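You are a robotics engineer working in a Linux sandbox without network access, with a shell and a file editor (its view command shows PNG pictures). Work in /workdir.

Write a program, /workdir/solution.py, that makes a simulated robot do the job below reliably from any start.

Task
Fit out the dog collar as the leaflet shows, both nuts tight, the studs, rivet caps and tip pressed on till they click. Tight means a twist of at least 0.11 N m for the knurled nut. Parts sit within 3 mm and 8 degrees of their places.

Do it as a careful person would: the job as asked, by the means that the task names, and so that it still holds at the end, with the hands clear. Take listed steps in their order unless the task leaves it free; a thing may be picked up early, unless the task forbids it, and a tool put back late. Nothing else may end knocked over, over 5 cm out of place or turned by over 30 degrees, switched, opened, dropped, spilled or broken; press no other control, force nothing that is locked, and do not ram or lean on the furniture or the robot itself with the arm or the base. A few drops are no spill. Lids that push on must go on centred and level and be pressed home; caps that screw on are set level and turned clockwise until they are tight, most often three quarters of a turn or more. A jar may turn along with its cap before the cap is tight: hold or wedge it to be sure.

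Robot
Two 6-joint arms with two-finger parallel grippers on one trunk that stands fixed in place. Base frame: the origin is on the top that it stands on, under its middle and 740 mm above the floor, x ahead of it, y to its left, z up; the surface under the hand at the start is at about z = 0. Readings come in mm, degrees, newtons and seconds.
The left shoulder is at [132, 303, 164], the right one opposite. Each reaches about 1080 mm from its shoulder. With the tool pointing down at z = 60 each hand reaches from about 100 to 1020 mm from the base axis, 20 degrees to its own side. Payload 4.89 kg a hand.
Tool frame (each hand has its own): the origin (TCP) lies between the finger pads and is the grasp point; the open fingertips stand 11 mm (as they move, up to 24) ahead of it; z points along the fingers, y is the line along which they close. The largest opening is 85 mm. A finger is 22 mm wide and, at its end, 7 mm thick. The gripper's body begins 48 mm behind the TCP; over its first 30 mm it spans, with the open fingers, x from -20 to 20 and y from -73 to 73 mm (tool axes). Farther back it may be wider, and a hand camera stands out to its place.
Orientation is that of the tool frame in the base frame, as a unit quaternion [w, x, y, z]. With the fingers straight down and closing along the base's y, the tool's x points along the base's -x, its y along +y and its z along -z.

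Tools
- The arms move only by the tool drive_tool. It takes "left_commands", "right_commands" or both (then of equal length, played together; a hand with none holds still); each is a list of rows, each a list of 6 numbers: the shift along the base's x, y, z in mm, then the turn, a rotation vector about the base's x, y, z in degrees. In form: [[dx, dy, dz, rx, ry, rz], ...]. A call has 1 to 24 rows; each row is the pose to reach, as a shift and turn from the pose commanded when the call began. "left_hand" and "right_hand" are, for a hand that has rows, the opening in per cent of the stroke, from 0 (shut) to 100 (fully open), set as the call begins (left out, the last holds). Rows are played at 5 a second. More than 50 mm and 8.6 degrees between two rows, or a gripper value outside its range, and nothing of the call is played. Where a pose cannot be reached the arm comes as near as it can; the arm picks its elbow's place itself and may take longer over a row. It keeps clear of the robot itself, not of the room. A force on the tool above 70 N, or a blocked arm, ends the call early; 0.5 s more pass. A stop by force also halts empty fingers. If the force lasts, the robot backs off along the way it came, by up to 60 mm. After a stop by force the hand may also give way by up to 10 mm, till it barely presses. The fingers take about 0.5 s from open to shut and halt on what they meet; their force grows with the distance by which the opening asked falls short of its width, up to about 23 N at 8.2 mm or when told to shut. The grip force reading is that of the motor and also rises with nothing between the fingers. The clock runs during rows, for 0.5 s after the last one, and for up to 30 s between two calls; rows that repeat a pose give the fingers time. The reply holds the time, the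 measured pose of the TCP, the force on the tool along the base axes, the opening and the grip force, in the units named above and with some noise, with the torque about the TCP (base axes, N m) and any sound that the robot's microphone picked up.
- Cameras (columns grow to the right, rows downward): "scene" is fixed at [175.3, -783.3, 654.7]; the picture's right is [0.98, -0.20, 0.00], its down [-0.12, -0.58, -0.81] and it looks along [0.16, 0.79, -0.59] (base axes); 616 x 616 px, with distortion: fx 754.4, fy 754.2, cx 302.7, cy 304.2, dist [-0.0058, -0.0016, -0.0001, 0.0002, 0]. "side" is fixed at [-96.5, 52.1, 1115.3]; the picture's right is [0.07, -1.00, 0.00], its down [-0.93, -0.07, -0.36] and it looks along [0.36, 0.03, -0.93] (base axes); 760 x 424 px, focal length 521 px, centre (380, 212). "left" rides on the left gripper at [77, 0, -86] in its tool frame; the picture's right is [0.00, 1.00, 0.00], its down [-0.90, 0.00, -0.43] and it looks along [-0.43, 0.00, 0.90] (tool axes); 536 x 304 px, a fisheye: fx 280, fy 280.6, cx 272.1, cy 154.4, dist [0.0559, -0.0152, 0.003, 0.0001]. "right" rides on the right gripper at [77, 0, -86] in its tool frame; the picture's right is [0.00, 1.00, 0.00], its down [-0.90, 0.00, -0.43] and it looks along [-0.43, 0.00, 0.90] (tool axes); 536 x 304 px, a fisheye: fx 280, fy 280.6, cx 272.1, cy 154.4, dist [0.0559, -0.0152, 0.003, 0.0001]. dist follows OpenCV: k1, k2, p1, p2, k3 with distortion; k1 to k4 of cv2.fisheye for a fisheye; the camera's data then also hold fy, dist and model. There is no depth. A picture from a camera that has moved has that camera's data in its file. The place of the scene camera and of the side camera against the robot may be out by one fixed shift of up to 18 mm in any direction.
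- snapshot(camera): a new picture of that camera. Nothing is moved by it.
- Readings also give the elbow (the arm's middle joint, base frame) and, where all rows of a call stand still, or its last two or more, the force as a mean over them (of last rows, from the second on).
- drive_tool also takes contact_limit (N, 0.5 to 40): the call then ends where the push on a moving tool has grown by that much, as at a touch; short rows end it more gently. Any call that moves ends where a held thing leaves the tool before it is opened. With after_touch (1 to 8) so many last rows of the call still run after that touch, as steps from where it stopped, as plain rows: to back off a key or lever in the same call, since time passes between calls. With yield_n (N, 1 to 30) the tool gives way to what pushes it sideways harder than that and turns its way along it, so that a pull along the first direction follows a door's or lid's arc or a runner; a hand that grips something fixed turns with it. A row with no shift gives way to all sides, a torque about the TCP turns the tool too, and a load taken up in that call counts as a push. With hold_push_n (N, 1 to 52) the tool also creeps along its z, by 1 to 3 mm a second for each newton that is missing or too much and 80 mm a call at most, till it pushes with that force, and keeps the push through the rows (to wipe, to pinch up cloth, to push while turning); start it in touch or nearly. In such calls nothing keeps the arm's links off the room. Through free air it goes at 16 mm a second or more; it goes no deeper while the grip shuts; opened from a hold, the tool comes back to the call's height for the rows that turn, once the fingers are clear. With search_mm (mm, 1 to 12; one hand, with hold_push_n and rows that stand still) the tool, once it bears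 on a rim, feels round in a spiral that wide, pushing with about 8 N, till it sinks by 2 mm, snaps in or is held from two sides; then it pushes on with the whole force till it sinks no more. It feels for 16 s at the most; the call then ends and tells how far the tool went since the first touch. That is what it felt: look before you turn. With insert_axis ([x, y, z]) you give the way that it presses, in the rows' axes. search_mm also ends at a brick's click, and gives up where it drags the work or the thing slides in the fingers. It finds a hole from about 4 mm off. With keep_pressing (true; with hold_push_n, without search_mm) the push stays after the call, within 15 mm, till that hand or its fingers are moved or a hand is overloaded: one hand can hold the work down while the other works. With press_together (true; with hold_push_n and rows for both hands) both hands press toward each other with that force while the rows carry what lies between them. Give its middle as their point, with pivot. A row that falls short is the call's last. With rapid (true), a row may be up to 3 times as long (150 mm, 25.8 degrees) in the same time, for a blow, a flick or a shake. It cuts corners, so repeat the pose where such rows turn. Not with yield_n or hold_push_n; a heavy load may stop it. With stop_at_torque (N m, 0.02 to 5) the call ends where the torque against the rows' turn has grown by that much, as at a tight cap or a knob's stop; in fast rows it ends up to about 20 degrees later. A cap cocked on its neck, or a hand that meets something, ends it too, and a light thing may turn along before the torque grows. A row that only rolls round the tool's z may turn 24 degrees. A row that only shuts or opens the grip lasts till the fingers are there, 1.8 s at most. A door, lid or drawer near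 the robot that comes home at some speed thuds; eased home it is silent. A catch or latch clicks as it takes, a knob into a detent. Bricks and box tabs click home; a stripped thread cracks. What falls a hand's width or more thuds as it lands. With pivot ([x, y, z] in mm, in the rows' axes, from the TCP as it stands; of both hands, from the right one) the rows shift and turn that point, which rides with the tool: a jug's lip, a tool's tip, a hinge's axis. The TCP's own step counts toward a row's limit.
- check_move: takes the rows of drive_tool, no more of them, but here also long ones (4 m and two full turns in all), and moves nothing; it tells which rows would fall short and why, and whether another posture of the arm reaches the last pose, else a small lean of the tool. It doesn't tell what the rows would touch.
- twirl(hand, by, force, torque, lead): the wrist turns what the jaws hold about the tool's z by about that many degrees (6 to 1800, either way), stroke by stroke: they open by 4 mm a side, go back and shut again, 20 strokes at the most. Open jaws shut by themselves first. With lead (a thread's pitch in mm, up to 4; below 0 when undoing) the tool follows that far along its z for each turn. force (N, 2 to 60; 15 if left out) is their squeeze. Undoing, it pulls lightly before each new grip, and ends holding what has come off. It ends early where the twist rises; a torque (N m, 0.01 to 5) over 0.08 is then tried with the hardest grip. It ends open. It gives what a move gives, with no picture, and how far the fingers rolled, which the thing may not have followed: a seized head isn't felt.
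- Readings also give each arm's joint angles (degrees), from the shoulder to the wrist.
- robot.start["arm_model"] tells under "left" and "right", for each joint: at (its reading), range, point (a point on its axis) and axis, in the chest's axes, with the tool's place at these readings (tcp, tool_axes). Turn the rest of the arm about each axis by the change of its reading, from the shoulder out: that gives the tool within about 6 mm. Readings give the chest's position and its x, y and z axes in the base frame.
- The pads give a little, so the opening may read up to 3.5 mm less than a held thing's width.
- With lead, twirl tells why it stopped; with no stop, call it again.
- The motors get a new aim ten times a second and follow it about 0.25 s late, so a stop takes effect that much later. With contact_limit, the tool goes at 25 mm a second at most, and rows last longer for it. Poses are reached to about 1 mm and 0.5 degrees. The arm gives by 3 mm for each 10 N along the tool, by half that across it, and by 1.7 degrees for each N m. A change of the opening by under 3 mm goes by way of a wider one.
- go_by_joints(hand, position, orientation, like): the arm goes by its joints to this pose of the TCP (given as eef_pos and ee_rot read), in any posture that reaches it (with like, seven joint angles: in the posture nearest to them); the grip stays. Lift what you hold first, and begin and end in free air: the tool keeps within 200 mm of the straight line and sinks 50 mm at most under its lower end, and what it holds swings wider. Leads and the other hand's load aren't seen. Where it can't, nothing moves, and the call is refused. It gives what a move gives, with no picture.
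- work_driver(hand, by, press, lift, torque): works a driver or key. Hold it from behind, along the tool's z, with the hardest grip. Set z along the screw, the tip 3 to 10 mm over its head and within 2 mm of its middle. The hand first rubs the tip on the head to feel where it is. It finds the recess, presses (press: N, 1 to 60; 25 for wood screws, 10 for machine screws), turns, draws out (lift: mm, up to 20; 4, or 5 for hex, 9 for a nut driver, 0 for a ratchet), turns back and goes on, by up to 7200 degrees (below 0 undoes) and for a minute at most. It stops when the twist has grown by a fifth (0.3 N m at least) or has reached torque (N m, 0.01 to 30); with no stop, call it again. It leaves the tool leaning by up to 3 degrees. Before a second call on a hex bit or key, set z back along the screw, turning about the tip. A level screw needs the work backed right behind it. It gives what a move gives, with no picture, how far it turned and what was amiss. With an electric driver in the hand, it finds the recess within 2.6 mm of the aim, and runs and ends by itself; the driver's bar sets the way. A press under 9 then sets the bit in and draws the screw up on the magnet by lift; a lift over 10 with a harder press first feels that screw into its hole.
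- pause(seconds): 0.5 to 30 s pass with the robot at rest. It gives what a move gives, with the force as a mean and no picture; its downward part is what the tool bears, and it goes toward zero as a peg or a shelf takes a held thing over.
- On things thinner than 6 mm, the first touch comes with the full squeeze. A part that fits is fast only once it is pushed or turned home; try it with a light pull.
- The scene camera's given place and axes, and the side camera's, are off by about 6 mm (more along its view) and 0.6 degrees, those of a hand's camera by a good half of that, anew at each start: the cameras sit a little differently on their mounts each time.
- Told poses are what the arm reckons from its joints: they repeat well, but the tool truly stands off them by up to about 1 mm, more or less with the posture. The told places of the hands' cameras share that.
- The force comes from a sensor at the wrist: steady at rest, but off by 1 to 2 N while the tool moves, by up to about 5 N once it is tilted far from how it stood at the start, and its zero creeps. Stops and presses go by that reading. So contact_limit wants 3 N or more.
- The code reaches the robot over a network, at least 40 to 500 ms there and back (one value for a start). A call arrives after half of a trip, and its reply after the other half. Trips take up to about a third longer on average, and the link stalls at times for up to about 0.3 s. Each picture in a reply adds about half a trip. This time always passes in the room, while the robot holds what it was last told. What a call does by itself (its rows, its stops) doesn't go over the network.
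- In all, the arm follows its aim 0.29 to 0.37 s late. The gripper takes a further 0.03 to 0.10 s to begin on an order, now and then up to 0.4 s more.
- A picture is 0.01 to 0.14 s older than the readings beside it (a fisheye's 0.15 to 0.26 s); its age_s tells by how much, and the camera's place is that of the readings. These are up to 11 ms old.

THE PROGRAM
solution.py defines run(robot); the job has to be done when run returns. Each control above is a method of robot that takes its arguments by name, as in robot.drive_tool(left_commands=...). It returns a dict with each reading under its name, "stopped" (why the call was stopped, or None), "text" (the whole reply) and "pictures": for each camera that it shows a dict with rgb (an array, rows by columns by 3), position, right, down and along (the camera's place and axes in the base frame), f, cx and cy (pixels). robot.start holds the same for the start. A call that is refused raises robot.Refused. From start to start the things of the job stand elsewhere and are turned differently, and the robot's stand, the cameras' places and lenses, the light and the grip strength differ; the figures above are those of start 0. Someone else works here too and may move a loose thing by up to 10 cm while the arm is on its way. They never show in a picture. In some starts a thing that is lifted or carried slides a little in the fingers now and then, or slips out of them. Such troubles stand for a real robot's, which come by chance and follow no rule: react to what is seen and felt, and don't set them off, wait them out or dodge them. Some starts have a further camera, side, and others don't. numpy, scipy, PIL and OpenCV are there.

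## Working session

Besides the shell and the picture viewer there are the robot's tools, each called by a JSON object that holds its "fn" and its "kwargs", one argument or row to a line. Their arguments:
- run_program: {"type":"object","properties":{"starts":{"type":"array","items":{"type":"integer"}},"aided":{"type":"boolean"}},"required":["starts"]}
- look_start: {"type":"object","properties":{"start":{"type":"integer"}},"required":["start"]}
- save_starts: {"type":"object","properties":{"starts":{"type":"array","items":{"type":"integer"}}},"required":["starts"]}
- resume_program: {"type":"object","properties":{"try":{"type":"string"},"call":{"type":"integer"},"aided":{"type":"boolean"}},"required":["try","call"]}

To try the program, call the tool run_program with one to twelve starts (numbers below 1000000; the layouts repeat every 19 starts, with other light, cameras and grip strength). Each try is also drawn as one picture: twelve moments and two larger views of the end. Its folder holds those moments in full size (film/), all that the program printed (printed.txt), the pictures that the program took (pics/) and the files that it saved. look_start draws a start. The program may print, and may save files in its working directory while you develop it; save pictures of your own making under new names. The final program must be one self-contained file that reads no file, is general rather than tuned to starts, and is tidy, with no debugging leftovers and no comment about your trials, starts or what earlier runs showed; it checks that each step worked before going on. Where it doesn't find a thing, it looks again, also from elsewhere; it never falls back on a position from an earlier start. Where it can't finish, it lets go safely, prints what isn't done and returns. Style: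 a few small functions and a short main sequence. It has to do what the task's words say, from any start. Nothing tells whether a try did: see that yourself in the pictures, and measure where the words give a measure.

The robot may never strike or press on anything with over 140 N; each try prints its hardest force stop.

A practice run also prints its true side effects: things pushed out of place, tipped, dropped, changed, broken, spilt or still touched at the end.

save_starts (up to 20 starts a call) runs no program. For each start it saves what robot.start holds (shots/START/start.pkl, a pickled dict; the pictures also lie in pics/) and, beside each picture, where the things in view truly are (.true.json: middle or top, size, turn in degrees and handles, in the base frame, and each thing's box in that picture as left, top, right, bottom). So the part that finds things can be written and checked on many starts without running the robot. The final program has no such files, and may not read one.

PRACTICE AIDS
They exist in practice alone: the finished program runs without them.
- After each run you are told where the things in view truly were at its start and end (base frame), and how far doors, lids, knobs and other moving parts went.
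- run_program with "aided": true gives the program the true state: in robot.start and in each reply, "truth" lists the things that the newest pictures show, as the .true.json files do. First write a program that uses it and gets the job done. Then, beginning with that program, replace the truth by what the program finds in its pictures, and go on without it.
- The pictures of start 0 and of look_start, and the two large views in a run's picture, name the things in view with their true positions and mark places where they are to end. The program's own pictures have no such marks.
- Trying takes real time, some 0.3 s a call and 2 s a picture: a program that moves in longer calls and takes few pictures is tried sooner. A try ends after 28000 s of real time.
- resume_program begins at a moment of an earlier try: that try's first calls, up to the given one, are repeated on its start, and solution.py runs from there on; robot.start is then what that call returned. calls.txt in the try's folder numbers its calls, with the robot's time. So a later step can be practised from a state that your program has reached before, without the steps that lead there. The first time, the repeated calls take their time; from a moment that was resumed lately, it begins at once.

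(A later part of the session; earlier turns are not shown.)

{"fn": "run_program", "kwargs": {
  "starts": [170,171,172,173,174,175,176,177],
  "aided": true
}}

```text
start 170: the program ran to its end; ended at 1350 s after 1160 calls; force stops 15, the hardest at 83 N; side effects: none; picture: runs/025_start170/film.png
truly, at the start (base frame, mm): buckle middle [185.0, 363.0, 16.0], turned -97.0 degrees; lead ring middle [178.0, 299.0, 16.0], turned -97.0 degrees; cover tab middle [197.0, 219.0, 16.0], turned -97.0 degrees; name plate middle [141.0, 225.0, 15.0], turned -97.0 degrees; knurled nut middle [80.0, 234.0, 5.0], turned 26.0 degrees; rivet cap middle [191.0, 58.0, 5.0], turned -169.0 degrees; knurled nut middle [147.0, 132.0, 5.0], turned 22.0 degrees; rivet cap middle [73.0, 135.0, 5.0], turned 49.0 degrees; stone stud middle [414.0, 118.0, 7.0], turned -10.0 degrees; cone stud middle [223.0, -327.0, 9.0], turned -80.0 degrees; stone stud middle [219.0, 10.0, 7.0], turned 155.0 degrees; stone stud middle [257.0, -283.0, 7.0], turned -56.0 degrees; cone stud middle [198.0, -100.0, 9.0], turned 54.0 degrees; stone stud middle [112.0, -183.0, 7.0], turned 101.0 degrees; strap tip middle [164.0, 16.0, 5.0], turned 93.0 degrees; leaflet middle [518.0, -184.0, 133.0], turned -90.0 degrees
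truly, at the end (base frame, mm): buckle middle [296.0, 339.0, 20.0], turned 90.0 degrees; lead ring middle [296.0, 230.0, 20.0], turned -90.0 degrees; cover tab middle [295.0, 284.0, 25.0], turned 91.0 degrees; name plate middle [295.0, 71.0, 19.0], turned 90.0 degrees; knurled nut middle [295.0, 305.0, 37.0], turned -10.0 degrees; rivet cap middle [270.0, 77.0, 17.0], turned -117.0 degrees; knurled nut middle [295.0, 261.0, 37.0], turned -49.0 degrees; rivet cap middle [295.0, 102.0, 25.0], turned 50.0 degrees; stone stud middle [414.0, 118.0, 7.0], turned -10.0 degrees; cone stud middle [223.0, -327.0, 9.0], turned -80.0 degrees; stone stud middle [219.0, 10.0, 7.0], turned 155.0 degrees; stone stud middle [257.0, -283.0, 7.0], turned -56.0 degrees; cone stud middle [198.0, -100.0, 9.0], turned 54.0 degrees; stone stud middle [112.0, -183.0, 7.0], turned 101.0 degrees; strap tip middle [155.0, 13.0, 5.0], turned 119.0 degrees; collar strap middle [295.0, 98.0, 22.0], turned -90.0 degrees
Stopped: no rivet cap could be taken up. Not fitted: rivet cap, teal stud, cone stud, red stud, red stud, cone stud, teal stud, strap tip
real 1302 from 02:28:58

start 171: the program ran to its end; ended at 1030 s after 1146 calls; force stops 7, the hardest at 96 N; side effects: none; picture: runs/025_start171/film.png
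truly, at the start (base frame, mm): buckle middle [201.0, 323.0, 16.0], turned -85.0 degrees; lead ring middle [206.0, 259.0, 16.0], turned -85.0 degrees; cover tab middle [241.0, 184.0, 16.0], turned -85.0 degrees; name plate middle [186.0, 179.0, 15.0], turned -85.0 degrees; knurled nut middle [276.0, 66.0, 5.0], turned 92.0 degrees; rivet cap middle [260.0, 30.0, 5.0], turned 140.0 degrees; knurled nut middle [432.0, 84.0, 5.0], turned 30.0 degrees; rivet cap middle [53.0, 77.0, 5.0], turned -59.0 degrees; stone stud middle [200.0, -2.0, 7.0], turned 117.0 degrees; cone stud middle [407.0, 168.0, 9.0], turned -3.0 degrees; stone stud middle [221.0, -41.0, 7.0], turned 162.0 degrees; stone stud middle [461.0, 14.0, 7.0], turned 129.0 degrees; cone stud middle [418.0, 0.0, 9.0], turned 152.0 degrees; stone stud middle [161.0, -303.0, 7.0], turned -46.0 degrees; strap tip middle [248.0, -104.0, 5.0], turned -149.0 degrees; collar strap middle [345.0, 48.0, 22.0], turned -90.0 degrees
truly, at the end (base frame, mm): buckle middle [345.0, 289.0, 20.0], turned 91.0 degrees; lead ring middle [347.0, 179.0, 20.0], turned -89.0 degrees; cover tab middle [345.0, 234.0, 25.0], turned 90.0 degrees; name plate middle [186.0, 179.0, 15.0], turned -85.0 degrees; knurled nut middle [345.0, 255.0, 37.0], turned 57.0 degrees; rivet cap middle [260.0, 30.0, 5.0], turned 140.0 degrees; knurled nut middle [346.0, 175.0, 22.0], turned -115.0 degrees; rivet cap middle [53.0, 77.0, 5.0], turned -59.0 degrees; stone stud middle [200.0, -2.0, 7.0], turned 117.0 degrees; cone stud middle [407.0, 168.0, 9.0], turned -3.0 degrees; stone stud middle [221.0, -41.0, 7.0], turned 162.0 degrees; stone stud middle [461.0, 14.0, 7.0], turned 129.0 degrees; cone stud middle [418.0, 0.0, 9.0], turned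 152.0 degrees; stone stud middle [161.0, -303.0, 7.0], turned -46.0 degrees; strap tip middle [213.0, -176.0, 5.0], turned -150.0 degrees; collar strap middle [345.0, 48.0, 22.0], turned -90.0 degrees
Stopped: no knurled nut could be taken up. Not fitted: knurled nut, name plate, rivet cap, rivet cap, teal stud, cone stud, red stud, red stud, cone stud, teal stud, strap tip
real 1055 from 02:29:04

start 172: the program ran to its end; ended at 1301 s after 894 calls; force stops 2, the hardest at 96 N; side effects: none; picture: runs/025_start172/film.png
truly, at the start (base frame, mm): buckle middle [178.0, 252.0, 16.0], turned -83.0 degrees; lead ring middle [185.0, 188.0, 16.0], turned -83.0 degrees; cover tab middle [222.0, 114.0, 16.0], turned -83.0 degrees; name plate middle [167.0, 107.0, 15.0], turned -83.0 degrees; knurled nut middle [409.0, 20.0, 5.0], turned -71.0 degrees; rivet cap middle [467.0, 152.0, 5.0], turned 19.0 degrees; knurled nut middle [280.0, 38.0, 5.0], turned -177.0 degrees; rivet cap middle [434.0, 192.0, 5.0], turned 159.0 degrees; stone stud middle [277.0, -6.0, 7.0], turned 71.0 degrees; cone stud middle [183.0, -62.0, 9.0], turned 38.0 degrees; stone stud middle [227.0, -139.0, 7.0], turned -173.0 degrees; stone stud middle [467.0, 19.0, 7.0], turned 36.0 degrees; cone stud middle [152.0, -292.0, 9.0], turned -23.0 degrees; stone stud middle [397.0, -81.0, 7.0], turned 162.0 degrees; strap tip middle [262.0, -320.0, 5.0], turned 1.0 degrees; leaflet middle [533.0, -274.0, 133.0], turned -89.0 degrees
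truly, at the end (base frame, mm): buckle middle [343.0, 288.0, 20.0], turned 90.0 degrees; lead ring middle [344.0, 178.0, 20.0], turned -90.0 degrees; cover tab middle [345.0, 232.0, 25.0], turned 90.0 degrees; name plate middle [345.0, 19.0, 19.0], turned -90.0 degrees; knurled nut middle [345.0, 254.0, 37.0], turned -107.0 degrees; rivet cap middle [345.0, 51.0, 25.0], turned 109.0 degrees; knurled nut middle [345.0, 210.0, 37.0], turned 147.0 degrees; rivet cap middle [345.0, -13.0, 25.0], turned -111.0 degrees; stone stud middle [345.0, 144.0, 24.0], turned 161.0 degrees; cone stud middle [345.0, 112.0, 26.0], turned 53.0 degrees; stone stud middle [345.0, -42.0, 24.0], turned -135.0 degrees; stone stud middle [345.0, 80.0, 24.0], turned 96.0 degrees; cone stud middle [345.0, -74.0, 26.0], turned -161.0 degrees; stone stud middle [345.0, -106.0, 24.0], turned 174.0 degrees; strap tip middle [345.0, -205.0, 19.0], turned -91.0 degrees; collar strap middle [345.0, 47.0, 22.0], turned -90.0 degrees
real 1311 from 02:28:35

start 173: the program ran to its end; ended at 305 s after 184 calls; force stops 0; side effects: collar nut0 is still touched; picture: runs/025_start173/film.png
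truly, at the start (base frame, mm): buckle middle [280.0, 205.0, 16.0], turned -105.0 degrees; lead ring middle [263.0, 143.0, 16.0], turned -105.0 degrees; cover tab middle [269.0, 61.0, 16.0], turned -105.0 degrees; name plate middle [215.0, 75.0, 15.0], turned -105.0 degrees; knurled nut middle [516.0, 44.0, 5.0], turned 174.0 degrees; rivet cap middle [495.0, -77.0, 5.0], turned 171.0 degrees; knurled nut middle [311.0, -66.0, 5.0], turned 137.0 degrees; rivet cap middle [317.0, -139.0, 5.0], turned -93.0 degrees; stone stud middle [497.0, -10.0, 7.0], turned 116.0 degrees; cone stud middle [255.0, -124.0, 9.0], turned 169.0 degrees; stone stud middle [296.0, -430.0, 7.0], turned -58.0 degrees; stone stud middle [220.0, -31.0, 7.0], turned 95.0 degrees; cone stud middle [253.0, -55.0, 9.0], turned -44.0 degrees; stone stud middle [171.0, -360.0, 7.0], turned 15.0 degrees; strap tip middle [323.0, -37.0, 5.0], turned -149.0 degrees; leaflet middle [567.0, -381.0, 133.0], turned -89.0 degrees
truly, at the end (base frame, mm): buckle middle [395.0, 190.0, 20.0], turned 90.0 degrees; lead ring middle [395.0, 79.0, 20.0], turned -89.0 degrees; cover tab middle [395.0, 133.0, 25.0], turned 90.0 degrees; name plate middle [215.0, 75.0, 15.0], turned -105.0 degrees; knurled nut middle [324.0, 0.0, 228.0], turned -99.0 degrees; rivet cap middle [495.0, -77.0, 5.0], turned 171.0 degrees; knurled nut middle [395.0, 155.0, 37.0], turned 42.0 degrees; rivet cap middle [317.0, -139.0, 5.0], turned -93.0 degrees; stone stud middle [497.0, -10.0, 7.0], turned 116.0 degrees; cone stud middle [255.0, -124.0, 9.0], turned 169.0 degrees; stone stud middle [296.0, -430.0, 7.0], turned -58.0 degrees; stone stud middle [220.0, -31.0, 7.0], turned 95.0 degrees; cone stud middle [253.0,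 -55.0, 9.0], turned -44.0 degrees; stone stud middle [171.0, -360.0, 7.0], turned 15.0 degrees; strap tip middle [323.0, -37.0, 5.0], turned -149.0 degrees; collar strap middle [395.0, -52.0, 22.0], turned -90.0 degrees
Stopped: the arm fell short. Not fitted: knurled nut, name plate, rivet cap, rivet cap, teal stud, cone stud, red stud, red stud, cone stud, teal stud, strap tip
real 338 from 02:29:05

start 174: the program ran to its end; ended at 1447 s after 1482 calls; force stops 1, the hardest at 71 N; side effects: none; picture: runs/025_start174/film.png
truly, at the start (base frame, mm): buckle middle [275.0, 302.0, 16.0], turned -90.0 degrees; lead ring middle [275.0, 238.0, 16.0], turned -90.0 degrees; cover tab middle [303.0, 160.0, 16.0], turned -90.0 degrees; name plate middle [247.0, 160.0, 15.0], turned -90.0 degrees; knurled nut middle [472.0, 63.0, 5.0], turned -121.0 degrees; rivet cap middle [112.0, -34.0, 5.0], turned -141.0 degrees; knurled nut middle [310.0, 53.0, 5.0], turned -92.0 degrees; rivet cap middle [169.0, 354.0, 5.0], turned -133.0 degrees; stone stud middle [273.0, -139.0, 7.0], turned 95.0 degrees; cone stud middle [340.0, -336.0, 9.0], turned 19.0 degrees; stone stud middle [487.0, -2.0, 7.0], turned -14.0 degrees; stone stud middle [449.0, -24.0, 7.0], turned -78.0 degrees; cone stud middle [184.0, 64.0, 9.0], turned -71.0 degrees; stone stud middle [219.0, 74.0, 7.0], turned -28.0 degrees; strap tip middle [174.0, -238.0, 5.0], turned 64.0 degrees; leaflet middle [581.0, -283.0, 133.0], turned -83.0 degrees
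truly, at the end (base frame, mm): buckle middle [394.0, 290.0, 20.0], turned 90.0 degrees; lead ring middle [394.0, 179.0, 20.0], turned -90.0 degrees; cover tab middle [394.0, 233.0, 25.0], turned 90.0 degrees; name plate middle [395.0, 20.0, 19.0], turned -90.0 degrees; knurled nut middle [395.0, 211.0, 37.0], turned -79.0 degrees; rivet cap middle [395.0, 52.0, 25.0], turned -99.0 degrees; knurled nut middle [395.0, 255.0, 37.0], turned 158.0 degrees; rivet cap middle [395.0, -12.0, 25.0], turned -114.0 degrees; stone stud middle [395.0, -105.0, 24.0], turned 106.0 degrees; cone stud middle [395.0, -73.0, 26.0], turned 109.0 degrees; stone stud middle [395.0, -41.0, 24.0], turned 62.0 degrees; stone stud middle [395.0, 81.0, 24.0], turned 13.0 degrees; cone stud middle [395.0, 113.0, 26.0], turned 18.0 degrees; stone stud middle [395.0, 145.0, 24.0], turned 62.0 degrees; strap tip middle [395.0, -203.0, 18.0], turned -90.0 degrees; collar strap middle [395.0, 48.0, 22.0], turned -90.0 degrees
real 1550 from 02:28:35

start 175: the program ran to its end; ended at 2042 s after 1000 calls; force stops 0; side effects: none; picture: runs/025_start175/film.png
truly, at the start (base frame, mm): buckle middle [260.0, 152.0, 16.0], turned -89.0 degrees; lead ring middle [261.0, 88.0, 16.0], turned -89.0 degrees; cover tab middle [291.0, 11.0, 16.0], turned -89.0 degrees; name plate middle [235.0, 10.0, 15.0], turned -89.0 degrees; knurled nut middle [440.0, 215.0, 5.0], turned -37.0 degrees; rivet cap middle [464.0, 14.0, 5.0], turned 30.0 degrees; knurled nut middle [482.0, 176.0, 5.0], turned -59.0 degrees; rivet cap middle [231.0, -286.0, 5.0], turned 69.0 degrees; stone stud middle [486.0, -177.0, 7.0], turned -104.0 degrees; cone stud middle [137.0, -148.0, 9.0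], turned 71.0 degrees; stone stud middle [195.0, -432.0, 7.0], turned -45.0 degrees; stone stud middle [232.0, -216.0, 7.0], turned 66.0 degrees; cone stud middle [140.0, -202.0, 9.0], turned 3.0 degrees; stone stud middle [226.0, -173.0, 7.0], turned -115.0 degrees; strap tip middle [279.0, -134.0, 5.0], turned 96.0 degrees; leaflet middle [615.0, -460.0, 133.0], turned -90.0 degrees
truly, at the end (base frame, mm): buckle middle [395.0, 89.0, 20.0], turned 90.0 degrees; lead ring middle [333.0, -7.0, 3.0], turned -90.0 degrees; cover tab middle [299.0, 9.0, 13.0], turned -95.0 degrees; name plate middle [229.0, 11.0, 15.0], turned -90.0 degrees; knurled nut middle [440.0, 215.0, 5.0], turned -37.0 degrees; rivet cap middle [464.0, 14.0, 5.0], turned 30.0 degrees; knurled nut middle [482.0, 176.0, 5.0], turned -59.0 degrees; rivet cap middle [231.0, -286.0, 5.0], turned 69.0 degrees; stone stud middle [486.0, -177.0, 7.0], turned -104.0 degrees; cone stud middle [137.0, -148.0, 9.0], turned 71.0 degrees; stone stud middle [195.0, -432.0, 7.0], turned -45.0 degrees; stone stud middle [232.0, -216.0, 7.0], turned 66.0 degrees; cone stud middle [140.0, -202.0, 9.0], turned 3.0 degrees; stone stud middle [226.0, -173.0, 7.0], turned -115.0 degrees; strap tip middle [279.0, -134.0, 5.0], turned 96.0 degrees; parts rest middle [258.0, 71.0, 7.0], turned -90.0 degrees
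Stopped: no lead ring could be taken up. Not fitted: lead ring, cover tab, knurled nut, knurled nut, name plate, rivet cap, rivet cap, teal stud, cone stud, red stud, red stud, cone stud, teal stud, strap tip
real 1544 from 02:28:36

start 176: the program ran to its end; ended at 1786 s after 2197 calls; force stops 21, the hardest at 93 N; side effects: none; picture: runs/025_start176/film.png
truly, at the start (base frame, mm): buckle middle [186.0, 289.0, 16.0], turned -90.0 degrees; lead ring middle [187.0, 225.0, 16.0], turned -90.0 degrees; cover tab middle [215.0, 147.0, 16.0], turned -90.0 degrees; name plate middle [159.0, 147.0, 15.0], turned -90.0 degrees; knurled nut middle [105.0, 259.0, 5.0], turned -8.0 degrees; rivet cap middle [214.0, -50.0, 5.0], turned -87.0 degrees; knurled nut middle [164.0, -65.0, 5.0], turned -146.0 degrees; rivet cap middle [26.0, -94.0, 5.0], turned -34.0 degrees; stone stud middle [99.0, 221.0, 7.0], turned 52.0 degrees; cone stud middle [35.0, 99.0, 9.0], turned 36.0 degrees; stone stud middle [385.0, 131.0, 7.0], turned -50.0 degrees; stone stud middle [108.0, 34.0, 7.0], turned 95.0 degrees; cone stud middle [361.0, 26.0, 9.0], turned -122.0 degrees; stone stud middle [59.0, 279.0, 7.0], turned -106.0 degrees; strap tip middle [76.0, -66.0, 5.0], turned -143.0 degrees; letter n type middle [340.0, 510.0, 13.0], turned -94.0 degrees
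truly, at the end (base frame, mm): buckle middle [293.0, 289.0, 20.0], turned 90.0 degrees; lead ring middle [292.0, 179.0, 20.0], turned -90.0 degrees; cover tab middle [294.0, 233.0, 25.0], turned 91.0 degrees; name plate middle [294.0, 19.0, 19.0], turned -90.0 degrees; knurled nut middle [295.0, 211.0, 37.0], turned 99.0 degrees; rivet cap middle [295.0, -12.0, 25.0], turned 4.0 degrees; knurled nut middle [295.0, 255.0, 37.0], turned 139.0 degrees; rivet cap middle [295.0, 52.0, 25.0], turned 70.0 degrees; stone stud middle [99.0, 221.0, 7.0], turned 52.0 degrees; cone stud middle [295.0, 113.0, 26.0], turned 110.0 degrees; stone stud middle [295.0, 81.0, 24.0], turned 47.0 degrees; stone stud middle [295.0, -41.0, 24.0], turned -167.0 degrees; cone stud middle [304.0, 70.0, 22.0], turned 10.0 degrees; stone stud middle [295.0, 145.0, 24.0], turned -76.0 degrees; strap tip middle [63.0, -61.0, 5.0], turned -142.0 degrees; collar strap middle [295.0, 48.0, 22.0], turned -90.0 degrees
Stopped: the part slipped out of the fingers. Not fitted: cone stud, teal stud, strap tip
real 1926 from 02:28:32

start 177: the program ran to its end; ended at 1923 s after 1962 calls; force stops 0; side effects: type i tipped; type a was pushed out of place; type i was pushed out of place; picture: runs/025_start177/film.png
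truly, at the start (base frame, mm): buckle middle [257.0, 20.0, 16.0], turned -89.0 degrees; lead ring middle [258.0, -45.0, 16.0], turned -89.0 degrees; cover tab middle [287.0, -122.0, 16.0], turned -89.0 degrees; name plate middle [231.0, -123.0, 15.0], turned -89.0 degrees; knurled nut middle [460.0, 109.0, 5.0], turned -166.0 degrees; rivet cap middle [183.0, -415.0, 5.0], turned -176.0 degrees; knurled nut middle [370.0, 152.0, 5.0], turned 8.0 degrees; rivet cap middle [342.0, -71.0, 5.0], turned 4.0 degrees; stone stud middle [232.0, -275.0, 7.0], turned 63.0 degrees; cone stud middle [282.0, -330.0, 9.0], turned 172.0 degrees; stone stud middle [295.0, -602.0, 7.0], turned -37.0 degrees; stone stud middle [217.0, -344.0, 7.0], turned -23.0 degrees; cone stud middle [274.0, -214.0, 9.0], turned -66.0 degrees; stone stud middle [264.0, -456.0, 7.0], turned 148.0 degrees; strap tip middle [171.0, -514.0, 5.0], turned -41.0 degrees; pattern card middle [646.0, -139.0, 76.0], turned -93.0 degrees
truly, at the end (base frame, mm): buckle middle [396.0, -11.0, 20.0], turned 88.0 degrees; lead ring middle [395.0, -122.0, 20.0], turned -90.0 degrees; cover tab middle [395.0, -68.0, 25.0], turned -90.0 degrees; name plate middle [395.0, -280.0, 19.0], turned 90.0 degrees; knurled nut middle [395.0, -45.0, 37.0], turned 159.0 degrees; rivet cap middle [395.0, -248.0, 25.0], turned -85.0 degrees; knurled nut middle [395.0, -89.0, 37.0], turned 10.0 degrees; rivet cap middle [395.0, -312.0, 25.0], turned 93.0 degrees; stone stud middle [395.0, -405.0, 24.0], turned 153.0 degrees; cone stud middle [395.0, -373.0, 26.0], turned 180.0 degrees; stone stud middle [395.0, -341.0, 24.0], turned 87.0 degrees; stone stud middle [395.0, -219.0, 24.0], turned 8.0 degrees; cone stud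 middle [395.0, -187.0, 26.0], turned 23.0 degrees; stone stud middle [395.0, -155.0, 24.0], turned -121.0 degrees; strap tip middle [395.0, -504.0, 19.0], turned -90.0 degrees; parts rest middle [258.0, -62.0, 7.0], turned -89.0 degrees
real 1827 from 02:29:02
```

```bash
cd /workdir && for s in 170 171 172 174 176; do echo "== $s"; grep -n "passed its limit" runs/025_start$s/log.txt | cut -c1-110 | head -8; done; n=$(grep -n "passed its limit" runs/025_start172/log.txt | head -1 | cut -d: -f1); sed -n $((n-16)),$((n+3))p runs/025_start172/log.txt | cut -c1-170
```

```text
== 170
501:  #552 659.8 24 r [504.1, -219.3, 126.8] 0 F [-5.5, -0.4, 2.5] Mz -0.05 w 22.1 0.0 stops so far: 1, the ha
502:PICK FAILED stopped in row 24 (right hand): the force on the tool passed its limit at 83 N (the readings a
505:  #555 663.9 15 r [500.2, -183.4, 122.8] 0 F [-4.6, -0.8, 3.1] Mz -0.02 w 19.0 0.9 stops so far: 2, the ha
506:PICK FAILED stopped in row 13 (right hand): the force on the tool passed its limit at 70 N (the readings a
571:  #605 737.2 17 r [520.0, -51.0, 139.1] 30 F [-3.8, 1.7, 1.3] Mz 0.02 w 22.8 0.1 stops so far: 3, the hard
572:PICK FAILED stopped in row 17 (right hand): the force on the tool passed its limit at 70 N (the readings a
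604:  #631 776.0 18 r [515.6, -48.3, 133.1] 30 F [-7.2, 2.9, 4.7] Mz 0.09 w 21.8 1.3 stops so far: 4, the hard
605:PICK FAILED stopped in row 18 (right hand): the force on the tool passed its limit at 70 N (the readings a
== 171
579:  #755 774.4 15 r [571.7, -125.4, 137.2] -30 F [-3.7, 1.2, 2.5] Mz 0.02 w 34.8 1.7 stops so far: 1, the ha
580:PICK FAILED stopped in row 15 (right hand): the force on the tool passed its limit at 70 N (the readings a
588:  #881 804.8 24 r [577.3, -125.3, 145.1] -30 F [-4.8, -1.9, 3.9] Mz -0.04 w 29.2 0.3 stops so far: 2, the 
589:PICK FAILED stopped in row 24 (right hand): the force on the tool passed its limit at 70 N (the readings a
631:  #910 856.8 21 r [562.0, -147.8, 137.8] 0 F [-4.5, 0.4, 3.2] Mz 0.0 w 17.8 1.3 stops so far: 3, the harde
632:PICK FAILED stopped in row 21 (right hand): the force on the tool passed its limit at 96 N (the readings a
635:  #913 859.3 2 r [574.3, -147.9, 152.3] 0 F [-5.2, -1.7, 5.2] Mz 0.0 w 26.6 0.3 stops so far: 4, the harde
636:PICK FAILED stopped in row 2 (right hand): the force on the tool passed its limit at 92 N (the readings ar
== 172
816:  #607 1059.7 7 r [535.2, -56.5, 99.6] 36 F [-4.6, 0.0, 2.4] Mz -0.02 w 34.8 0.1 stops so far: 1, the hard
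817:PICK FAILED stopped in row 6 (right hand): the force on the tool passed its limit at 96 N (the readings ar
844:  #635 1092.7 24 r [545.8, -204.6, 123.1] 30 F [-2.3, 0.5, 4.2] Mz -0.01 w 24.0 0.1 stops so far: 2, the h
845:PICK FAILED stopped in row 22 (right hand): the force on the tool passed its limit at 70 N (the readings a
== 174
415:  #298 477.2 21 r [626.9, -46.3, 143.7] 28 F [-4.0, -0.6, 3.8] Mz -0.11 w 25.3 0.1 stops so far: 1, the ha
416:PICK FAILED stopped in row 21 (right hand): the force on the tool passed its limit at 71 N (the readings a
== 176
303:  #308 378.0 19 r [499.6, -228.9, 120.7] 0 F [-3.3, 1.8, 2.4] Mz 0.07 w 30.4 3.1 stops so far: 1, the hard
304:PICK FAILED stopped in row 19 (right hand): the force on the tool passed its limit at 70 N (the readings a
358:  #357 457.9 10 r [500.3, -208.5, 122.1] 0 F [-4.2, -0.1, 5.9] Mz 0.03 w 30.8 2.8 stops so far: 2, the har
359:PICK FAILED stopped in row 8 (right hand): the force on the tool passed its limit at 70 N (the readings ar
899:  #1012 1138.9 18 r [525.3, -54.4, 122.3] -1 F [-1.3, 0.5, 1.7] Mz -0.09 w 22.8 0.0 stops so far: 3, the h
900:PICK FAILED stopped in row 15 (right hand): the force on the tool passed its limit at 70 N (the readings a
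915:  #1023 1162.4 16 r [502.5, -455.8, 124.7] 0 F [-3.5, -0.8, 4.4] Mz 0.01 w 20.8 0.1 stops so far: 4, the h
916:PICK FAILED stopped in row 13 (right hand): the force on the tool passed its limit at 70 N (the readings a
  #595 1041.4 12 r [451.1, -46.4, 121.5] 105 F [0.3, 0.8, 0.9] Mz 0.01 w 24.0 0.0 
  #596 1045.3 15 r [451.1, -47.1, 54.3] 105 F [0.6, 0.4, 1.6] Mz 0.02 w 24.0 0.0 
  #597 picture 121
LOCATE teal stud 0.32 [441.3, -70.65, 0.0, 112.39, 140.0] TRUE stone stud [452.0, -54.0, 7.0] yaw 38.0 tilt 90 [-2.0, 16.0]
PICK FAILED no teal stud is there [448.88, -51.04, 0.0, 0.0, 0.0]
  #598 1047.6 1 r [451.1, -47.1, 54.3] 105 F [0.5, 0.4, 1.4] Mz 0.02 w 24.0 0.1 
PLAN [522.52, -58.0, 26.19, 30.0, 0.0] w14.6 a0 t0 cost 0.0
  #600 1052.6 20 r [522.8, -58.1, 121.1] 30 F [-0.6, 0.9, 2.5] Mz 0.0 w 24.0 0.0 
  #601 picture 122
LOCATE teal stud 0.43 [535.11, -57.37, 0.0, 0.0, 0.0] TRUE none
PLAN [535.11, -57.37, 26.19, 15.0, 0.0] w14.6 a0 t0 cost 145.5
  #603 1054.9 4 r [535.1, -57.3, 121.3] 15 F [-1.1, 0.9, 1.7] Mz -0.02 w 24.0 0.1 
  #604 1056.4 15 r [534.8, -57.1, 112.7] 15 F [0.7, 0.8, 0.4] Mz 0.01 w 24.0 0.2 stopped in row 4 (right hand): the force on the tool changed by as much as was asked; the
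  #605 picture 123
LOCATE teal stud 0.6 [544.98, -64.34, 0.0, 90.7, 90.0] TRUE none
PLAN [549.93, -59.39, 25.95, 45.0, 0.0] w22.6 a7 t0 cost 203.5
  #607 1059.7 7 r [535.2, -56.5, 99.6] 36 F [-4.6, 0.0, 2.4] Mz -0.02 w 34.8 0.1 stops so far: 1, the hardest at 96 N / stopped in row 6 (right hand): the force on the to
PICK FAILED stopped in row 6 (right hand): the force on the tool passed its limit at 96 N (the readings are from after the stop); the commanded pose is now the measured o
  #608 1060.7 1 r [536.7, -55.6, 101.5] 36 F [-1.9, 0.7, 4.2] Mz 0.0 w 24.4 0.0 stops so far: 1, the hardest at 96 N
PLAN [221.4, 147.38, 39.19, 75.0, 0.0] w14.6 a0 t0 cost 0.0
```

```bash
cd /workdir && for s in 170 171; do echo "== $s"; grep -E "=====|DROPPED|MISHAP|PICK FAILED|DRAGGED" runs/025_start$s/log.txt | cut -c1-120 | grep -v "on purpose" | head -48 | tail -36; done; tail -32 runs/025_start173/log.txt | cut -c1-230
```

```text
== 170
===== rivet cap -2
===== rivet cap 62
PICK FAILED no rivet cap is there [220.43, 11.71, 0.0, 0.0, 0.0]
PICK FAILED no rivet cap is there [271.56, 85.89, 19.0, 0.0, 0.0]
PICK FAILED no rivet cap is there [270.26, 72.49, 19.0, 0.0, 0.0]
PICK FAILED no rivet cap is there [269.15, 76.78, 13.0, 0.0, 0.0]
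PICK FAILED no rivet cap is there [257.25, -283.07, 0.0, 0.0, 0.0]
PICK FAILED no rivet cap is there [270.14, 82.12, 13.0, 0.0, 0.0]
PICK FAILED no rivet cap is there [-69.97, -801.02, 0.0, 0.0, 0.0]
PICK FAILED no rivet cap is there [19.0, -645.97, 0.0, 0.0, 0.0]
PICK FAILED stopped in row 24 (right hand): the force on the tool passed its limit at 83 N (the readings are from after 
PICK FAILED stopped in row 13 (right hand): the force on the tool passed its limit at 70 N (the readings are from after 
PICK FAILED no rivet cap is there [287.67, 228.58, 19.0, 0.0, 0.0]
PICK FAILED no rivet cap is there [458.99, -323.19, 0.0, 0.0, 0.0]
PICK FAILED no rivet cap is there [200.08, -100.13, 0.0, 0.0, 0.0]
PICK FAILED the rivet cap was missed [292.84, 341.76, 19.0, 0.0, 0.0]
PICK FAILED no rivet cap is there [286.98, 343.05, 19.0, 0.0, 0.0]
PICK FAILED no rivet cap is there [204.02, 248.63, 13.0, 0.0, 0.0]
MISHAP no rivet cap could be taken up
===== rivet cap 62
PICK FAILED stopped in row 17 (right hand): the force on the tool passed its limit at 70 N (the readings are from after 
PICK FAILED the arm fell short [539.97, -51.33, 13.0, 0.0, 0.0]
PICK FAILED the rivet cap was missed [499.44, -358.89, 0.0, 0.0, 0.0]
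PICK FAILED stopped in row 18 (right hand): the force on the tool passed its limit at 70 N (the readings are from after 
PICK FAILED stopped in row 3 (right hand): the force on the tool passed its limit at 70 N (the readings are from after t
PICK FAILED no rivet cap is there [220.65, 10.88, 0.0, 0.0, 0.0]
PICK FAILED stopped in row 17 (right hand): the force on the tool passed its limit at 70 N (the readings are from after 
PICK FAILED stopped in row 20 (right hand): the force on the tool passed its limit at 70 N (the readings are from after 
PICK FAILED stopped in row 15 (right hand): the force on the tool passed its limit at 70 N (the readings are from after 
PICK FAILED the rivet cap was missed [164.7, 12.16, 0.0, 0.0, 0.0]
PICK FAILED the rivet cap was missed [492.92, -254.47, 13.0, 0.0, 0.0]
PICK FAILED the rivet cap was missed [271.16, 87.14, 19.0, 0.0, 0.0]
PICK FAILED the arm fell short [497.47, -256.98, 5.0, 0.0, 0.0]
PICK FAILED the part slipped out of the fingers [270.28, 72.9, 19.0, 0.0, 0.0]
PICK FAILED the rivet cap was missed [270.02, 82.6, 13.0, 0.0, 0.0]
PICK FAILED the rivet cap was missed [269.12, 77.21, 13.0, 0.0, 0.0]
== 171
===== knurled nut -205
PICK FAILED no knurled nut is there [431.19, 84.15, 0.0, 0.0, 0.0]
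===== knurled nut -161
DROPPED knurled nut [345.5, 184.5, 71.8] [346.0, 176.0, 23.0] tilt 169 uv [-126.0, 1.0]
===== knurled nut -161
PICK FAILED no knurled nut is there [221.14, -39.61, 0.0, 0.0, 0.0]
PICK FAILED the knurled nut was missed [346.87, 176.2, 19.0, 0.0, 0.0]
PICK FAILED the knurled nut is out of reach [393.39, 517.79, 0.0, 0.0, 0.0]
PICK FAILED the knurled nut is out of reach [393.39, 503.43, 0.0, 0.0, 0.0]
PICK FAILED no knurled nut is there [461.7, 15.54, 0.0, 0.0, 0.0]
PICK FAILED the knurled nut is out of reach [7.75, -41.74, 0.0, 0.0, 0.0]
PICK FAILED no knurled nut is there [473.22, 129.44, 5.0, 0.0, 0.0]
PICK FAILED no knurled nut is there [320.47, 508.17, 0.0, 0.0, 0.0]
PICK FAILED no knurled nut is there [262.38, -110.04, 0.0, 0.0, 0.0]
PICK FAILED no knurled nut is there [249.8, -86.9, 0.0, 0.0, 0.0]
PICK FAILED no knurled nut is there [469.17, 134.41, 13.0, 0.0, 0.0]
PICK FAILED no knurled nut is there [160.71, -305.23, 0.0, 0.0, 0.0]
PICK FAILED no knurled nut is there [500.54, -282.06, 0.0, 0.0, 0.0]
PICK FAILED no knurled nut is there [234.72, 137.57, 0.0, 0.0, 0.0]
PICK FAILED no knurled nut is there [334.48, 302.32, 19.0, 0.0, 0.0]
PICK FAILED no knurled nut is there [262.03, 33.23, 0.0, 0.0, 0.0]
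MISHAP no knurled nut could be taken up
===== knurled nut -161
PICK FAILED no knurled nut is there [560.7, -110.9, 5.0, 0.0, 0.0]
PICK FAILED no knurled nut is there [554.57, -111.79, 13.0, 0.0, 0.0]
PICK FAILED the knurled nut was missed [346.9, 174.45, 19.0, 0.0, 0.0]
PICK FAILED no knurled nut is there [562.38, -111.55, 0.0, 0.0, 0.0]
PICK FAILED no knurled nut is there [261.61, 33.33, 0.0, 0.0, 0.0]
PICK FAILED no knurled nut is there [221.79, -41.43, 0.0, 0.0, 0.0]
PICK FAILED no knurled nut is there [531.28, -142.65, 0.0, 0.0, 0.0]
PICK FAILED no knurled nut is there [461.89, 15.27, 0.0, 0.0, 0.0]
PICK FAILED the knurled nut was missed [250.48, -88.71, 0.0, 0.0, 0.0]
PICK FAILED the knurled nut was missed [262.69, -109.42, 0.0, 0.0, 0.0]
PICK FAILED no knurled nut is there [252.56, -102.09, 0.0, 0.0, 0.0]
PICK FAILED stopped in row 15 (right hand): the force on the tool passed its limit at 70 N (the readings are from after 
PICK FAILED no knurled nut is there [237.36, 589.86, 0.0, 0.0, 0.0]
  #163 278.8 6 r [394.0, 305.9, 120.8] 75 F [0.7, -0.7, -0.4] Mz 0.01 w 26.4 0.1 
  #164 picture 38
LOCATE knurled nut 0.89 [395.18, 308.08, 0.0, 0.0, 0.0] TRUE knurled nut [394.0, 308.0, 5.0] yaw -39.0 tilt 180 [0.0, 11.0]
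PLAN [395.18, 308.08, 26.12, 75.0, 0.0] w18 a0 t0 cost 0.0
  #166 280.3 2 r [394.6, 308.0, 121.7] 75 F [0.4, -0.2, -0.2] Mz 0.02 w 26.4 0.1 
  #167 284.0 15 r [395.3, 308.3, 54.1] 75 F [0.7, -0.6, 0.6] Mz 0.03 w 26.4 0.0 
  #168 picture 39
LOCATE knurled nut 0.78 [395.12, 307.54, 0.0, 0.0, 180.0] TRUE knurled nut [394.0, 308.0, 5.0] yaw -39.0 tilt 180 [0.0, 11.0]
PLAN [393.29, 304.37, 27.41, 60.0, -25.0] w18 a0 t-25 cost -24.7
  #170 287.8 8 r [384.9, 289.9, 64.2] 59 F [1.3, -0.6, -0.4] Mz 0.11 w 26.4 0.1 
  #171 290.9 12 r [393.3, 304.1, 26.9] 59 F [1.3, -0.7, -0.1] Mz 0.11 w 26.4 0.1 
  #172 291.8 1 r [393.2, 304.0, 27.1] 59 F [1.6, -0.9, -0.2] Mz 0.13 w 26.4 0.1 
  #173 293.0 1 r [393.2, 304.0, 27.0] 59 F [1.7, -0.5, -0.2] Mz 0.12 w 17.6 33.7 
  #174 294.5 4 r [393.3, 304.3, 41.7] 59 F [1.5, -0.1, -1.0] Mz 0.09 w 17.6 33.6 
ROOM 51.58 [394.0, 306.0, 0.0, 180.0, 0.0]
PLAN [394.0, 306.0, 26.12, 75.0, 0.0] w18 a0 t0 cost 0.0
  #176 298.3 20 r [393.7, 303.7, 72.3] 13 F [0.3, -0.8, 0.1] Mz -0.09 w 17.6 33.8 right hand out of reach, approached as far as the arm can: row 15 (row 15: joint 3 at its end (1 is at the shoulder); short by 3.0
MISHAP the arm fell short
===== knurled nut -161
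ROOM 51.58 [394.0, 306.0, 0.0, 180.0, 0.0]
PLAN [394.0, 306.0, 26.12, -75.0, 0.0] w18 a0 t0 cost 0.0
  #178 299.6 6 r [395.9, 303.3, 71.2] 14 F [0.2, -0.6, 0.2] Mz -0.06 w 17.6 34.4 right hand out of reach, approached as far as the arm can: row 2 (row 2: joint 3 at its end (1 is at the shoulder); short by 30.0 
MISHAP the arm fell short
===== knurled nut -161
ROOM 51.58 [394.0, 306.0, 0.0, 180.0, 0.0]
PLAN [394.0, 306.0, 26.12, 0.0, 0.0] w18 a0 t0 cost 0.0
  #180 300.8 6 r [396.5, 302.5, 72.0] 13 F [-0.4, -0.1, -0.3] Mz -0.01 w 17.6 33.4 right hand out of reach, approached as far as the arm can: row 2 (row 2: joint 3 at its end (1 is at the shoulder); short by 31.0 
MISHAP the arm fell short
ROOM 51.58 [394.0, 306.0, 0.0, 180.0, 0.0]
PLAN [394.0, 306.0, 26.12, 0.0, 0.0] w18 a0 t0 cost 0.0
  #182 302.2 7 r [396.8, 302.5, 71.8] 13 F [0.1, -0.5, -0.1] Mz -0.06 w 17.6 33.8 right hand out of reach, approached as far as the arm can: row 3 (row 3: joint 3 at its end (1 is at the shoulder); short by 30.0 
  #183 305.4 12 r [330.3, 0.1, 249.6] 0 F [0.5, -0.5, -0.9] Mz 0.01 w 17.6 33.4 
```

```bash
cd /workdir && grep -E "DROPPED" runs/025_start170/log.txt | cut -c1-120; grep -B7 "no rivet cap is there \[269.15" runs/025_start170/log.txt | cut -c1-150; grep -B12 "rivet cap was missed \[269.12" runs/025_start170/log.txt | head -14 | cut -c1-150; echo == 175;  grep -E "=====|DROPPED|MISHAP|PICK FAILED|DRAGGED|LOCATE" runs/025_start175/log.txt | cut -c1-140 | grep -v "on purpose" | sed -n 5,50p
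```

```text
DROPPED cover tab [259.9, 242.5, 71.6] [259.0, 241.0, 22.0] tilt 19 uv [-140.0, -36.0]
DROPPED knurled nut [239.8, 179.7, 71.7] [244.0, 181.0, 5.0] tilt 0 uv [-80.0, -51.0]
DROPPED rivet cap [265.9, 78.9, 72.1] [269.0, 77.0, 17.0] tilt 0 uv [24.0, -26.0]
  #346 578.8 2 r [270.6, 73.1, 140.3] 0 F [0.9, 0.8, 0.5] Mz -0.01 w 21.8 0.1 
  #347 picture 77
PICK FAILED no rivet cap is there [270.26, 72.49, 19.0, 0.0, 0.0]
  #348 579.9 1 r [270.6, 73.2, 140.3] 0 F [0.6, 0.4, 0.3] Mz 0.0 w 21.8 0.1 
PLAN [269.15, 76.78, 39.2, 0.0, 0.0] w12 a0 t0 cost 0.0
  #350 581.1 2 r [268.5, 76.9, 134.3] 0 F [0.4, 0.8, 0.2] Mz 0.01 w 21.8 0.0 
  #351 picture 78
PICK FAILED no rivet cap is there [269.15, 76.78, 13.0, 0.0, 0.0]
  #740 943.7 5 r [269.0, 77.3, 134.1] 75 F [0.1, 0.6, 0.6] Mz -0.03 w 20.7 0.1 stops so far: 8, the hardest at 83 N
  #741 picture 132
LOCATE rivet cap 0.79 [269.53, 77.53, 13.0, 0.0, 0.0] TRUE rivet cap [270.0, 77.0, 17.0] yaw -117.0 tilt 0 [12.0, 22.0]
PLAN [266.03, 71.46, 39.2, 60.0, 0.0] w12 a-7 t0 cost 211.3
  #743 945.7 4 r [265.6, 71.9, 133.7] 60 F [0.7, 1.0, 0.2] Mz -0.01 w 20.7 0.1 stops so far: 8, the hardest at 83 N
  #744 949.4 15 r [266.4, 71.4, 67.4] 60 F [0.0, 0.7, 0.6] Mz -0.01 w 20.7 0.0 stops so far: 8, the hardest at 83 N
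  #745 picture 133
LOCATE rivet cap 0.63 [269.77, 77.4, 13.0, 0.0, 0.0] TRUE rivet cap [270.0, 77.0, 17.0] yaw -117.0 tilt 0 [12.0, 22.0]
  #746 953.2 9 r [266.4, 71.4, 44.0] 60 F [0.1, 0.8, 2.2] Mz 0.01 w 20.7 0.5 stops so far: 8, the hardest at 83 N / stopped in row 9 (right hand): the
  #747 954.3 2 r [266.4, 71.2, 46.0] 60 F [0.0, 0.2, -0.1] Mz -0.01 w 20.7 0.2 stops so far: 8, the hardest at 83 N
  #748 955.5 1 r [266.4, 71.2, 46.0] 60 F [-0.4, 0.2, 0.1] Mz 0.0 w 0.0 23.7 stops so far: 8, the hardest at 83 N
  #749 956.6 1 r [266.4, 71.2, 46.0] 60 F [-0.4, 0.5, 0.0] Mz 0.0 w 20.7 0.0 stops so far: 8, the hardest at 83 N
PICK FAILED the rivet cap was missed [269.12, 77.21, 13.0, 0.0, 0.0]
== 175
===== buckle -239
LOCATE buckle 0.59 [342.28, 111.39, 0.0, 164.11, 0.0] TRUE buckle [340.0, 113.0, 10.0] yaw 164.0 tilt 19 [-1.0, 20.0]
LOCATE buckle 0.47 [342.76, 111.86, 0.0, 163.91, 0.0] TRUE buckle [340.0, 113.0, 10.0] yaw 164.0 tilt 19 [-1.0, 20.0]
PICK FAILED the buckle was missed [341.57, 112.1, 0.0, 164.46, 0.0]
LOCATE buckle 0.58 [343.55, 116.93, 0.0, 163.86, 0.0] TRUE buckle [341.0, 118.0, 10.0] yaw 164.0 tilt 19 [-1.0, 20.0]
LOCATE buckle 0.48 [343.55, 116.93, 0.0, 163.3, 0.0] TRUE buckle [341.0, 118.0, 10.0] yaw 164.0 tilt 19 [-1.0, 20.0]
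MISHAP the buckle has slid in the fingers
===== buckle -239
LOCATE buckle 0.92 [356.0, 186.0, 0.0, 0.0, 0.0] TRUE buckle [355.0, 186.0, 3.0] yaw -180.0 tilt 0 [0.0, 5.0]
LOCATE buckle 0.94 [355.52, 186.0, 0.0, 0.0, 0.0] TRUE buckle [355.0, 186.0, 3.0] yaw -180.0 tilt 0 [0.0, 5.0]
===== lead ring -129
LOCATE lead ring 0.94 [262.24, 87.18, 13.0, 270.65, 0.0] TRUE lead ring [261.0, 88.0, 16.0] yaw -89.0 tilt 0 [13.0, 18.0]
LOCATE lead ring 0.92 [262.24, 87.65, 13.0, 270.78, 0.0] TRUE lead ring [261.0, 88.0, 16.0] yaw -89.0 tilt 0 [13.0, 18.0]
DROPPED lead ring [320.7, 6.0, 71.7] [327.0, 4.0, 6.0] tilt 8 uv [-154.0, -69.0]
===== lead ring -129
LOCATE lead ring 0.63 [327.41, 4.59, 0.0, 256.85, 0.0] TRUE lead ring [327.0, 4.0, 6.0] yaw -99.0 tilt 8 [0.0, 11.0]
LOCATE lead ring 0.63 [327.41, 5.09, 0.0, 256.06, 0.0] TRUE lead ring [327.0, 4.0, 6.0] yaw -99.0 tilt 8 [0.0, 11.0]
DRAGGED [327.41, 5.09, 0.0, 256.06, 0.0] [334.0, -6.0]
PICK FAILED the lead ring was missed [328.13, 2.46, 0.0, 259.17, 0.0]
LOCATE lead ring 0.59 [331.86, -3.86, 0.0, 260.25, 0.0] TRUE lead ring [332.0, -5.0, 5.0] yaw -95.0 tilt 7 [0.0, 10.0]
LOCATE lead ring 0.59 [331.86, -3.39, 0.0, 261.62, 0.0] TRUE lead ring [332.0, -5.0, 5.0] yaw -95.0 tilt 7 [0.0, 10.0]
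DRAGGED [331.86, -3.39, 0.0, 261.62, 0.0] [334.0, -6.0]
PICK FAILED the lead ring was missed [334.0, -6.0, 0.0, 256.06, 0.0]
LOCATE lead ring 0.61 [331.86, -3.86, 0.0, 260.52, 0.0] TRUE lead ring [332.0, -5.0, 5.0] yaw -95.0 tilt 7 [0.0, 10.0]
LOCATE lead ring 0.6 [332.34, -3.39, 0.0, 261.81, 0.0] TRUE lead ring [332.0, -5.0, 5.0] yaw -95.0 tilt 7 [0.0, 10.0]
DRAGGED [332.34, -3.39, 0.0, 261.81, 0.0] [334.0, -6.0]
PICK FAILED the lead ring was missed [334.0, -6.0, 0.0, 261.62, 0.0]
LOCATE lead ring 0.63 [331.86, -3.86, 0.0, 264.19, 0.0] TRUE lead ring [332.0, -5.0, 5.0] yaw -94.0 tilt 7 [-1.0, 11.0]
LOCATE lead ring 0.63 [331.86, -3.39, 0.0, 261.81, 0.0] TRUE lead ring [332.0, -5.0, 5.0] yaw -94.0 tilt 7 [-1.0, 11.0]
DRAGGED [331.86, -3.39, 0.0, 261.81, 0.0] [334.0, -6.0]
PICK FAILED the lead ring was missed [334.0, -6.0, 0.0, 261.81, 0.0]
LOCATE lead ring 0.5 [333.29, -5.29, 0.0, 267.72, 0.0] TRUE lead ring [332.0, -5.0, 3.0] yaw -93.0 tilt 0 [0.0, 5.0]
LOCATE lead ring 0.57 [332.81, -5.29, 0.0, 265.91, 0.0] TRUE lead ring [332.0, -5.0, 3.0] yaw -93.0 tilt 0 [0.0, 5.0]
DRAGGED [332.81, -5.29, 0.0, 265.91, 0.0] [334.0, -6.0]
PICK FAILED the lead ring was missed [334.0, -6.0, 0.0, 261.81, 0.0]
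LOCATE lead ring 0.53 [333.29, -5.29, 0.0, 268.12, 0.0] TRUE lead ring [332.0, -5.0, 3.0] yaw -92.0 tilt 0 [0.0, 5.0]
LOCATE lead ring 0.56 [332.81, -5.29, 0.0, 266.11, 0.0] TRUE lead ring [332.0, -5.0, 3.0] yaw -92.0 tilt 0 [0.0, 5.0]
DRAGGED [332.81, -5.29, 0.0, 266.11, 0.0] [334.0, -6.0]
PICK FAILED the lead ring was missed [334.0, -6.0, 0.0, 265.91, 0.0]
LOCATE lead ring 0.53 [334.0, -6.0, 0.0, 269.06, 0.0] TRUE lead ring [333.0, -6.0, 3.0] yaw -92.0 tilt 0 [0.0, 5.0]
LOCATE lead ring 0.58 [333.05, -6.0, 0.0, 268.55, 0.0] TRUE lead ring [333.0, -6.0, 3.0] yaw -92.0 tilt 0 [0.0, 5.0]
DRAGGED [333.05, -6.0, 0.0, 268.55, 0.0] [334.0, -6.0]
PICK FAILED the lead ring was missed [334.0, -6.0, 0.0, 266.11, 0.0]
LOCATE lead ring 0.53 [333.29, -6.0, 0.0, 268.53, 0.0] TRUE lead ring [333.0, -6.0, 3.0] yaw -92.0 tilt 0 [0.0, 5.0]
LOCATE lead ring 0.58 [332.81, -6.0, 0.0, 268.95, 0.0] TRUE lead ring [333.0, -6.0, 3.0] yaw -92.0 tilt 0 [0.0, 5.0]
DRAGGED [332.81, -6.0, 0.0, 268.95, 0.0] [334.0, -6.0]
```

```bash
cd /workdir && for s in 172 174 176 177; do echo "== $s"; grep -E "=====|DROPPED|MISHAP|PICK FAILED|DRAGGED" runs/025_start$s/log.txt | grep -v "on purpose" | awk '/DROPPED/{if(d)print d, "-> fails", n, m; d=$0; n=0; m=""} /PICK FAILED/{n++} /MISHAP/{m=m"|"substr($0,8,22)} END{print d,"-> fails",n,m}' | cut -c1-190; done
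```

```text
== 172
DROPPED name plate [298.4, 58.9, 72.5] [292.0, 47.0, 11.0] tilt 167 uv [3.0, -52.0] -> fails 2 
DROPPED cone stud [283.9, 61.4, 71.9] [288.0, 39.0, 7.0] tilt 90 uv [11.0, -56.0] -> fails 0 
DROPPED red stud [266.9, -3.6, 71.5] [282.0, -11.0, 7.0] tilt 90 uv [61.0, -62.0] -> fails 1 
DROPPED red stud [289.4, -21.3, 72.1] [290.0, -21.0, 7.0] tilt 0 uv [71.0, -54.0] -> fails 0 
DROPPED teal stud [373.0, -80.3, 71.7] [344.0, -73.0, 26.0] tilt 0 uv [123.0, -0.0] -> fails 8 
== 174
DROPPED cover tab [338.4, 187.4, 71.8] [338.0, 187.0, 20.0] tilt 6 uv [-138.0, -57.0] -> fails 3 
DROPPED knurled nut [334.4, 183.6, 72.2] [334.0, 184.0, 5.0] tilt 0 uv [-135.0, -61.0] -> fails 0 
DROPPED knurled nut [333.7, 196.0, 78.3] [335.0, 149.0, 5.0] tilt 180 uv [-100.0, -60.0] -> fails 31 |no knurled nut could b|no knurled nut could b
DROPPED name plate [331.6, 24.7, 72.2] [332.0, 24.0, 2.0] tilt 0 uv [25.0, -63.0] -> fails 1 
DROPPED rivet cap [239.5, 347.2, 71.8] [236.0, 354.0, 5.0] tilt 0 uv [-305.0, -159.0] -> fails 3 
DROPPED red stud [394.2, 29.4, 72.0] [394.0, 26.0, 27.0] tilt 0 uv [23.0, -1.0] -> fails 0 
DROPPED red stud [361.7, -14.3, 78.0] [300.0, -10.0, 7.0] tilt 0 uv [59.0, -95.0] -> fails 1 
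DROPPED teal stud [366.3, -113.6, 72.2] [366.0, -113.0, 19.0] tilt 0 uv [162.0, -29.0] -> fails 1 
== 176
DROPPED knurled nut [212.7, 257.9, 71.9] [213.0, 259.0, 10.0] tilt 0 uv [-209.0, -81.0] -> fails 20 |no knurled nut could b
DROPPED name plate [239.9, 91.0, 71.6] [243.0, 89.0, 13.0] tilt 9 uv [-39.0, -51.0] -> fails 3 
DROPPED cone stud [294.1, 59.4, 71.9] [303.0, 75.0, 22.0] tilt 119 uv [-25.0, 9.0] -> fails 0 |the red stud does not |the red stud does not 
DROPPED red stud [243.0, 29.5, 72.0] [244.0, 30.0, 7.0] tilt 0 uv [20.0, -50.0] -> fails 54 |no cone stud could be |no cone stud could be |no cone stud could be |the part slipped out o
DROPPED cone stud [427.8, -147.5, 74.0] [295.0, -41.0, 24.0] tilt 0 uv [91.0, 1.0] -> fails 0 
== 177
DROPPED knurled nut [335.1, -13.1, 78.2] [395.0, -45.0, 37.0] tilt 0 uv [-205.0, 0.0] -> fails 13 |the part slipped out o
DROPPED knurled nut [274.7, -507.6, 72.4] [347.0, -143.0, 9.0] tilt 93 uv [-107.0, -48.0] -> fails 16 |no knurled nut could b
DROPPED red stud [329.1, -455.0, 72.0] [314.0, -426.0, 7.0] tilt 139 uv [176.0, -81.0] -> fails 15 |no red stud could be t
DROPPED cone stud [344.0, -342.6, 71.8] [334.0, -371.0, 7.0] tilt 90 uv [121.0, -61.0] -> fails 1 |the part slipped out o
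DROPPED strap tip [327.6, -339.0, 72.4] [318.0, -297.0, 5.0] tilt 11 uv [47.0, -77.0] -> fails 0 |the part slipped out o
DROPPED strap tip [328.7, -385.7, 71.4] [331.0, -320.0, 5.0] tilt 11 uv [70.0, -64.0] -> fails 0 |the part slipped out o
DROPPED strap tip [334.4, -453.3, 71.7] [320.0, -388.0, 5.0] tilt 11 uv [138.0, -75.0] -> fails 0 
```

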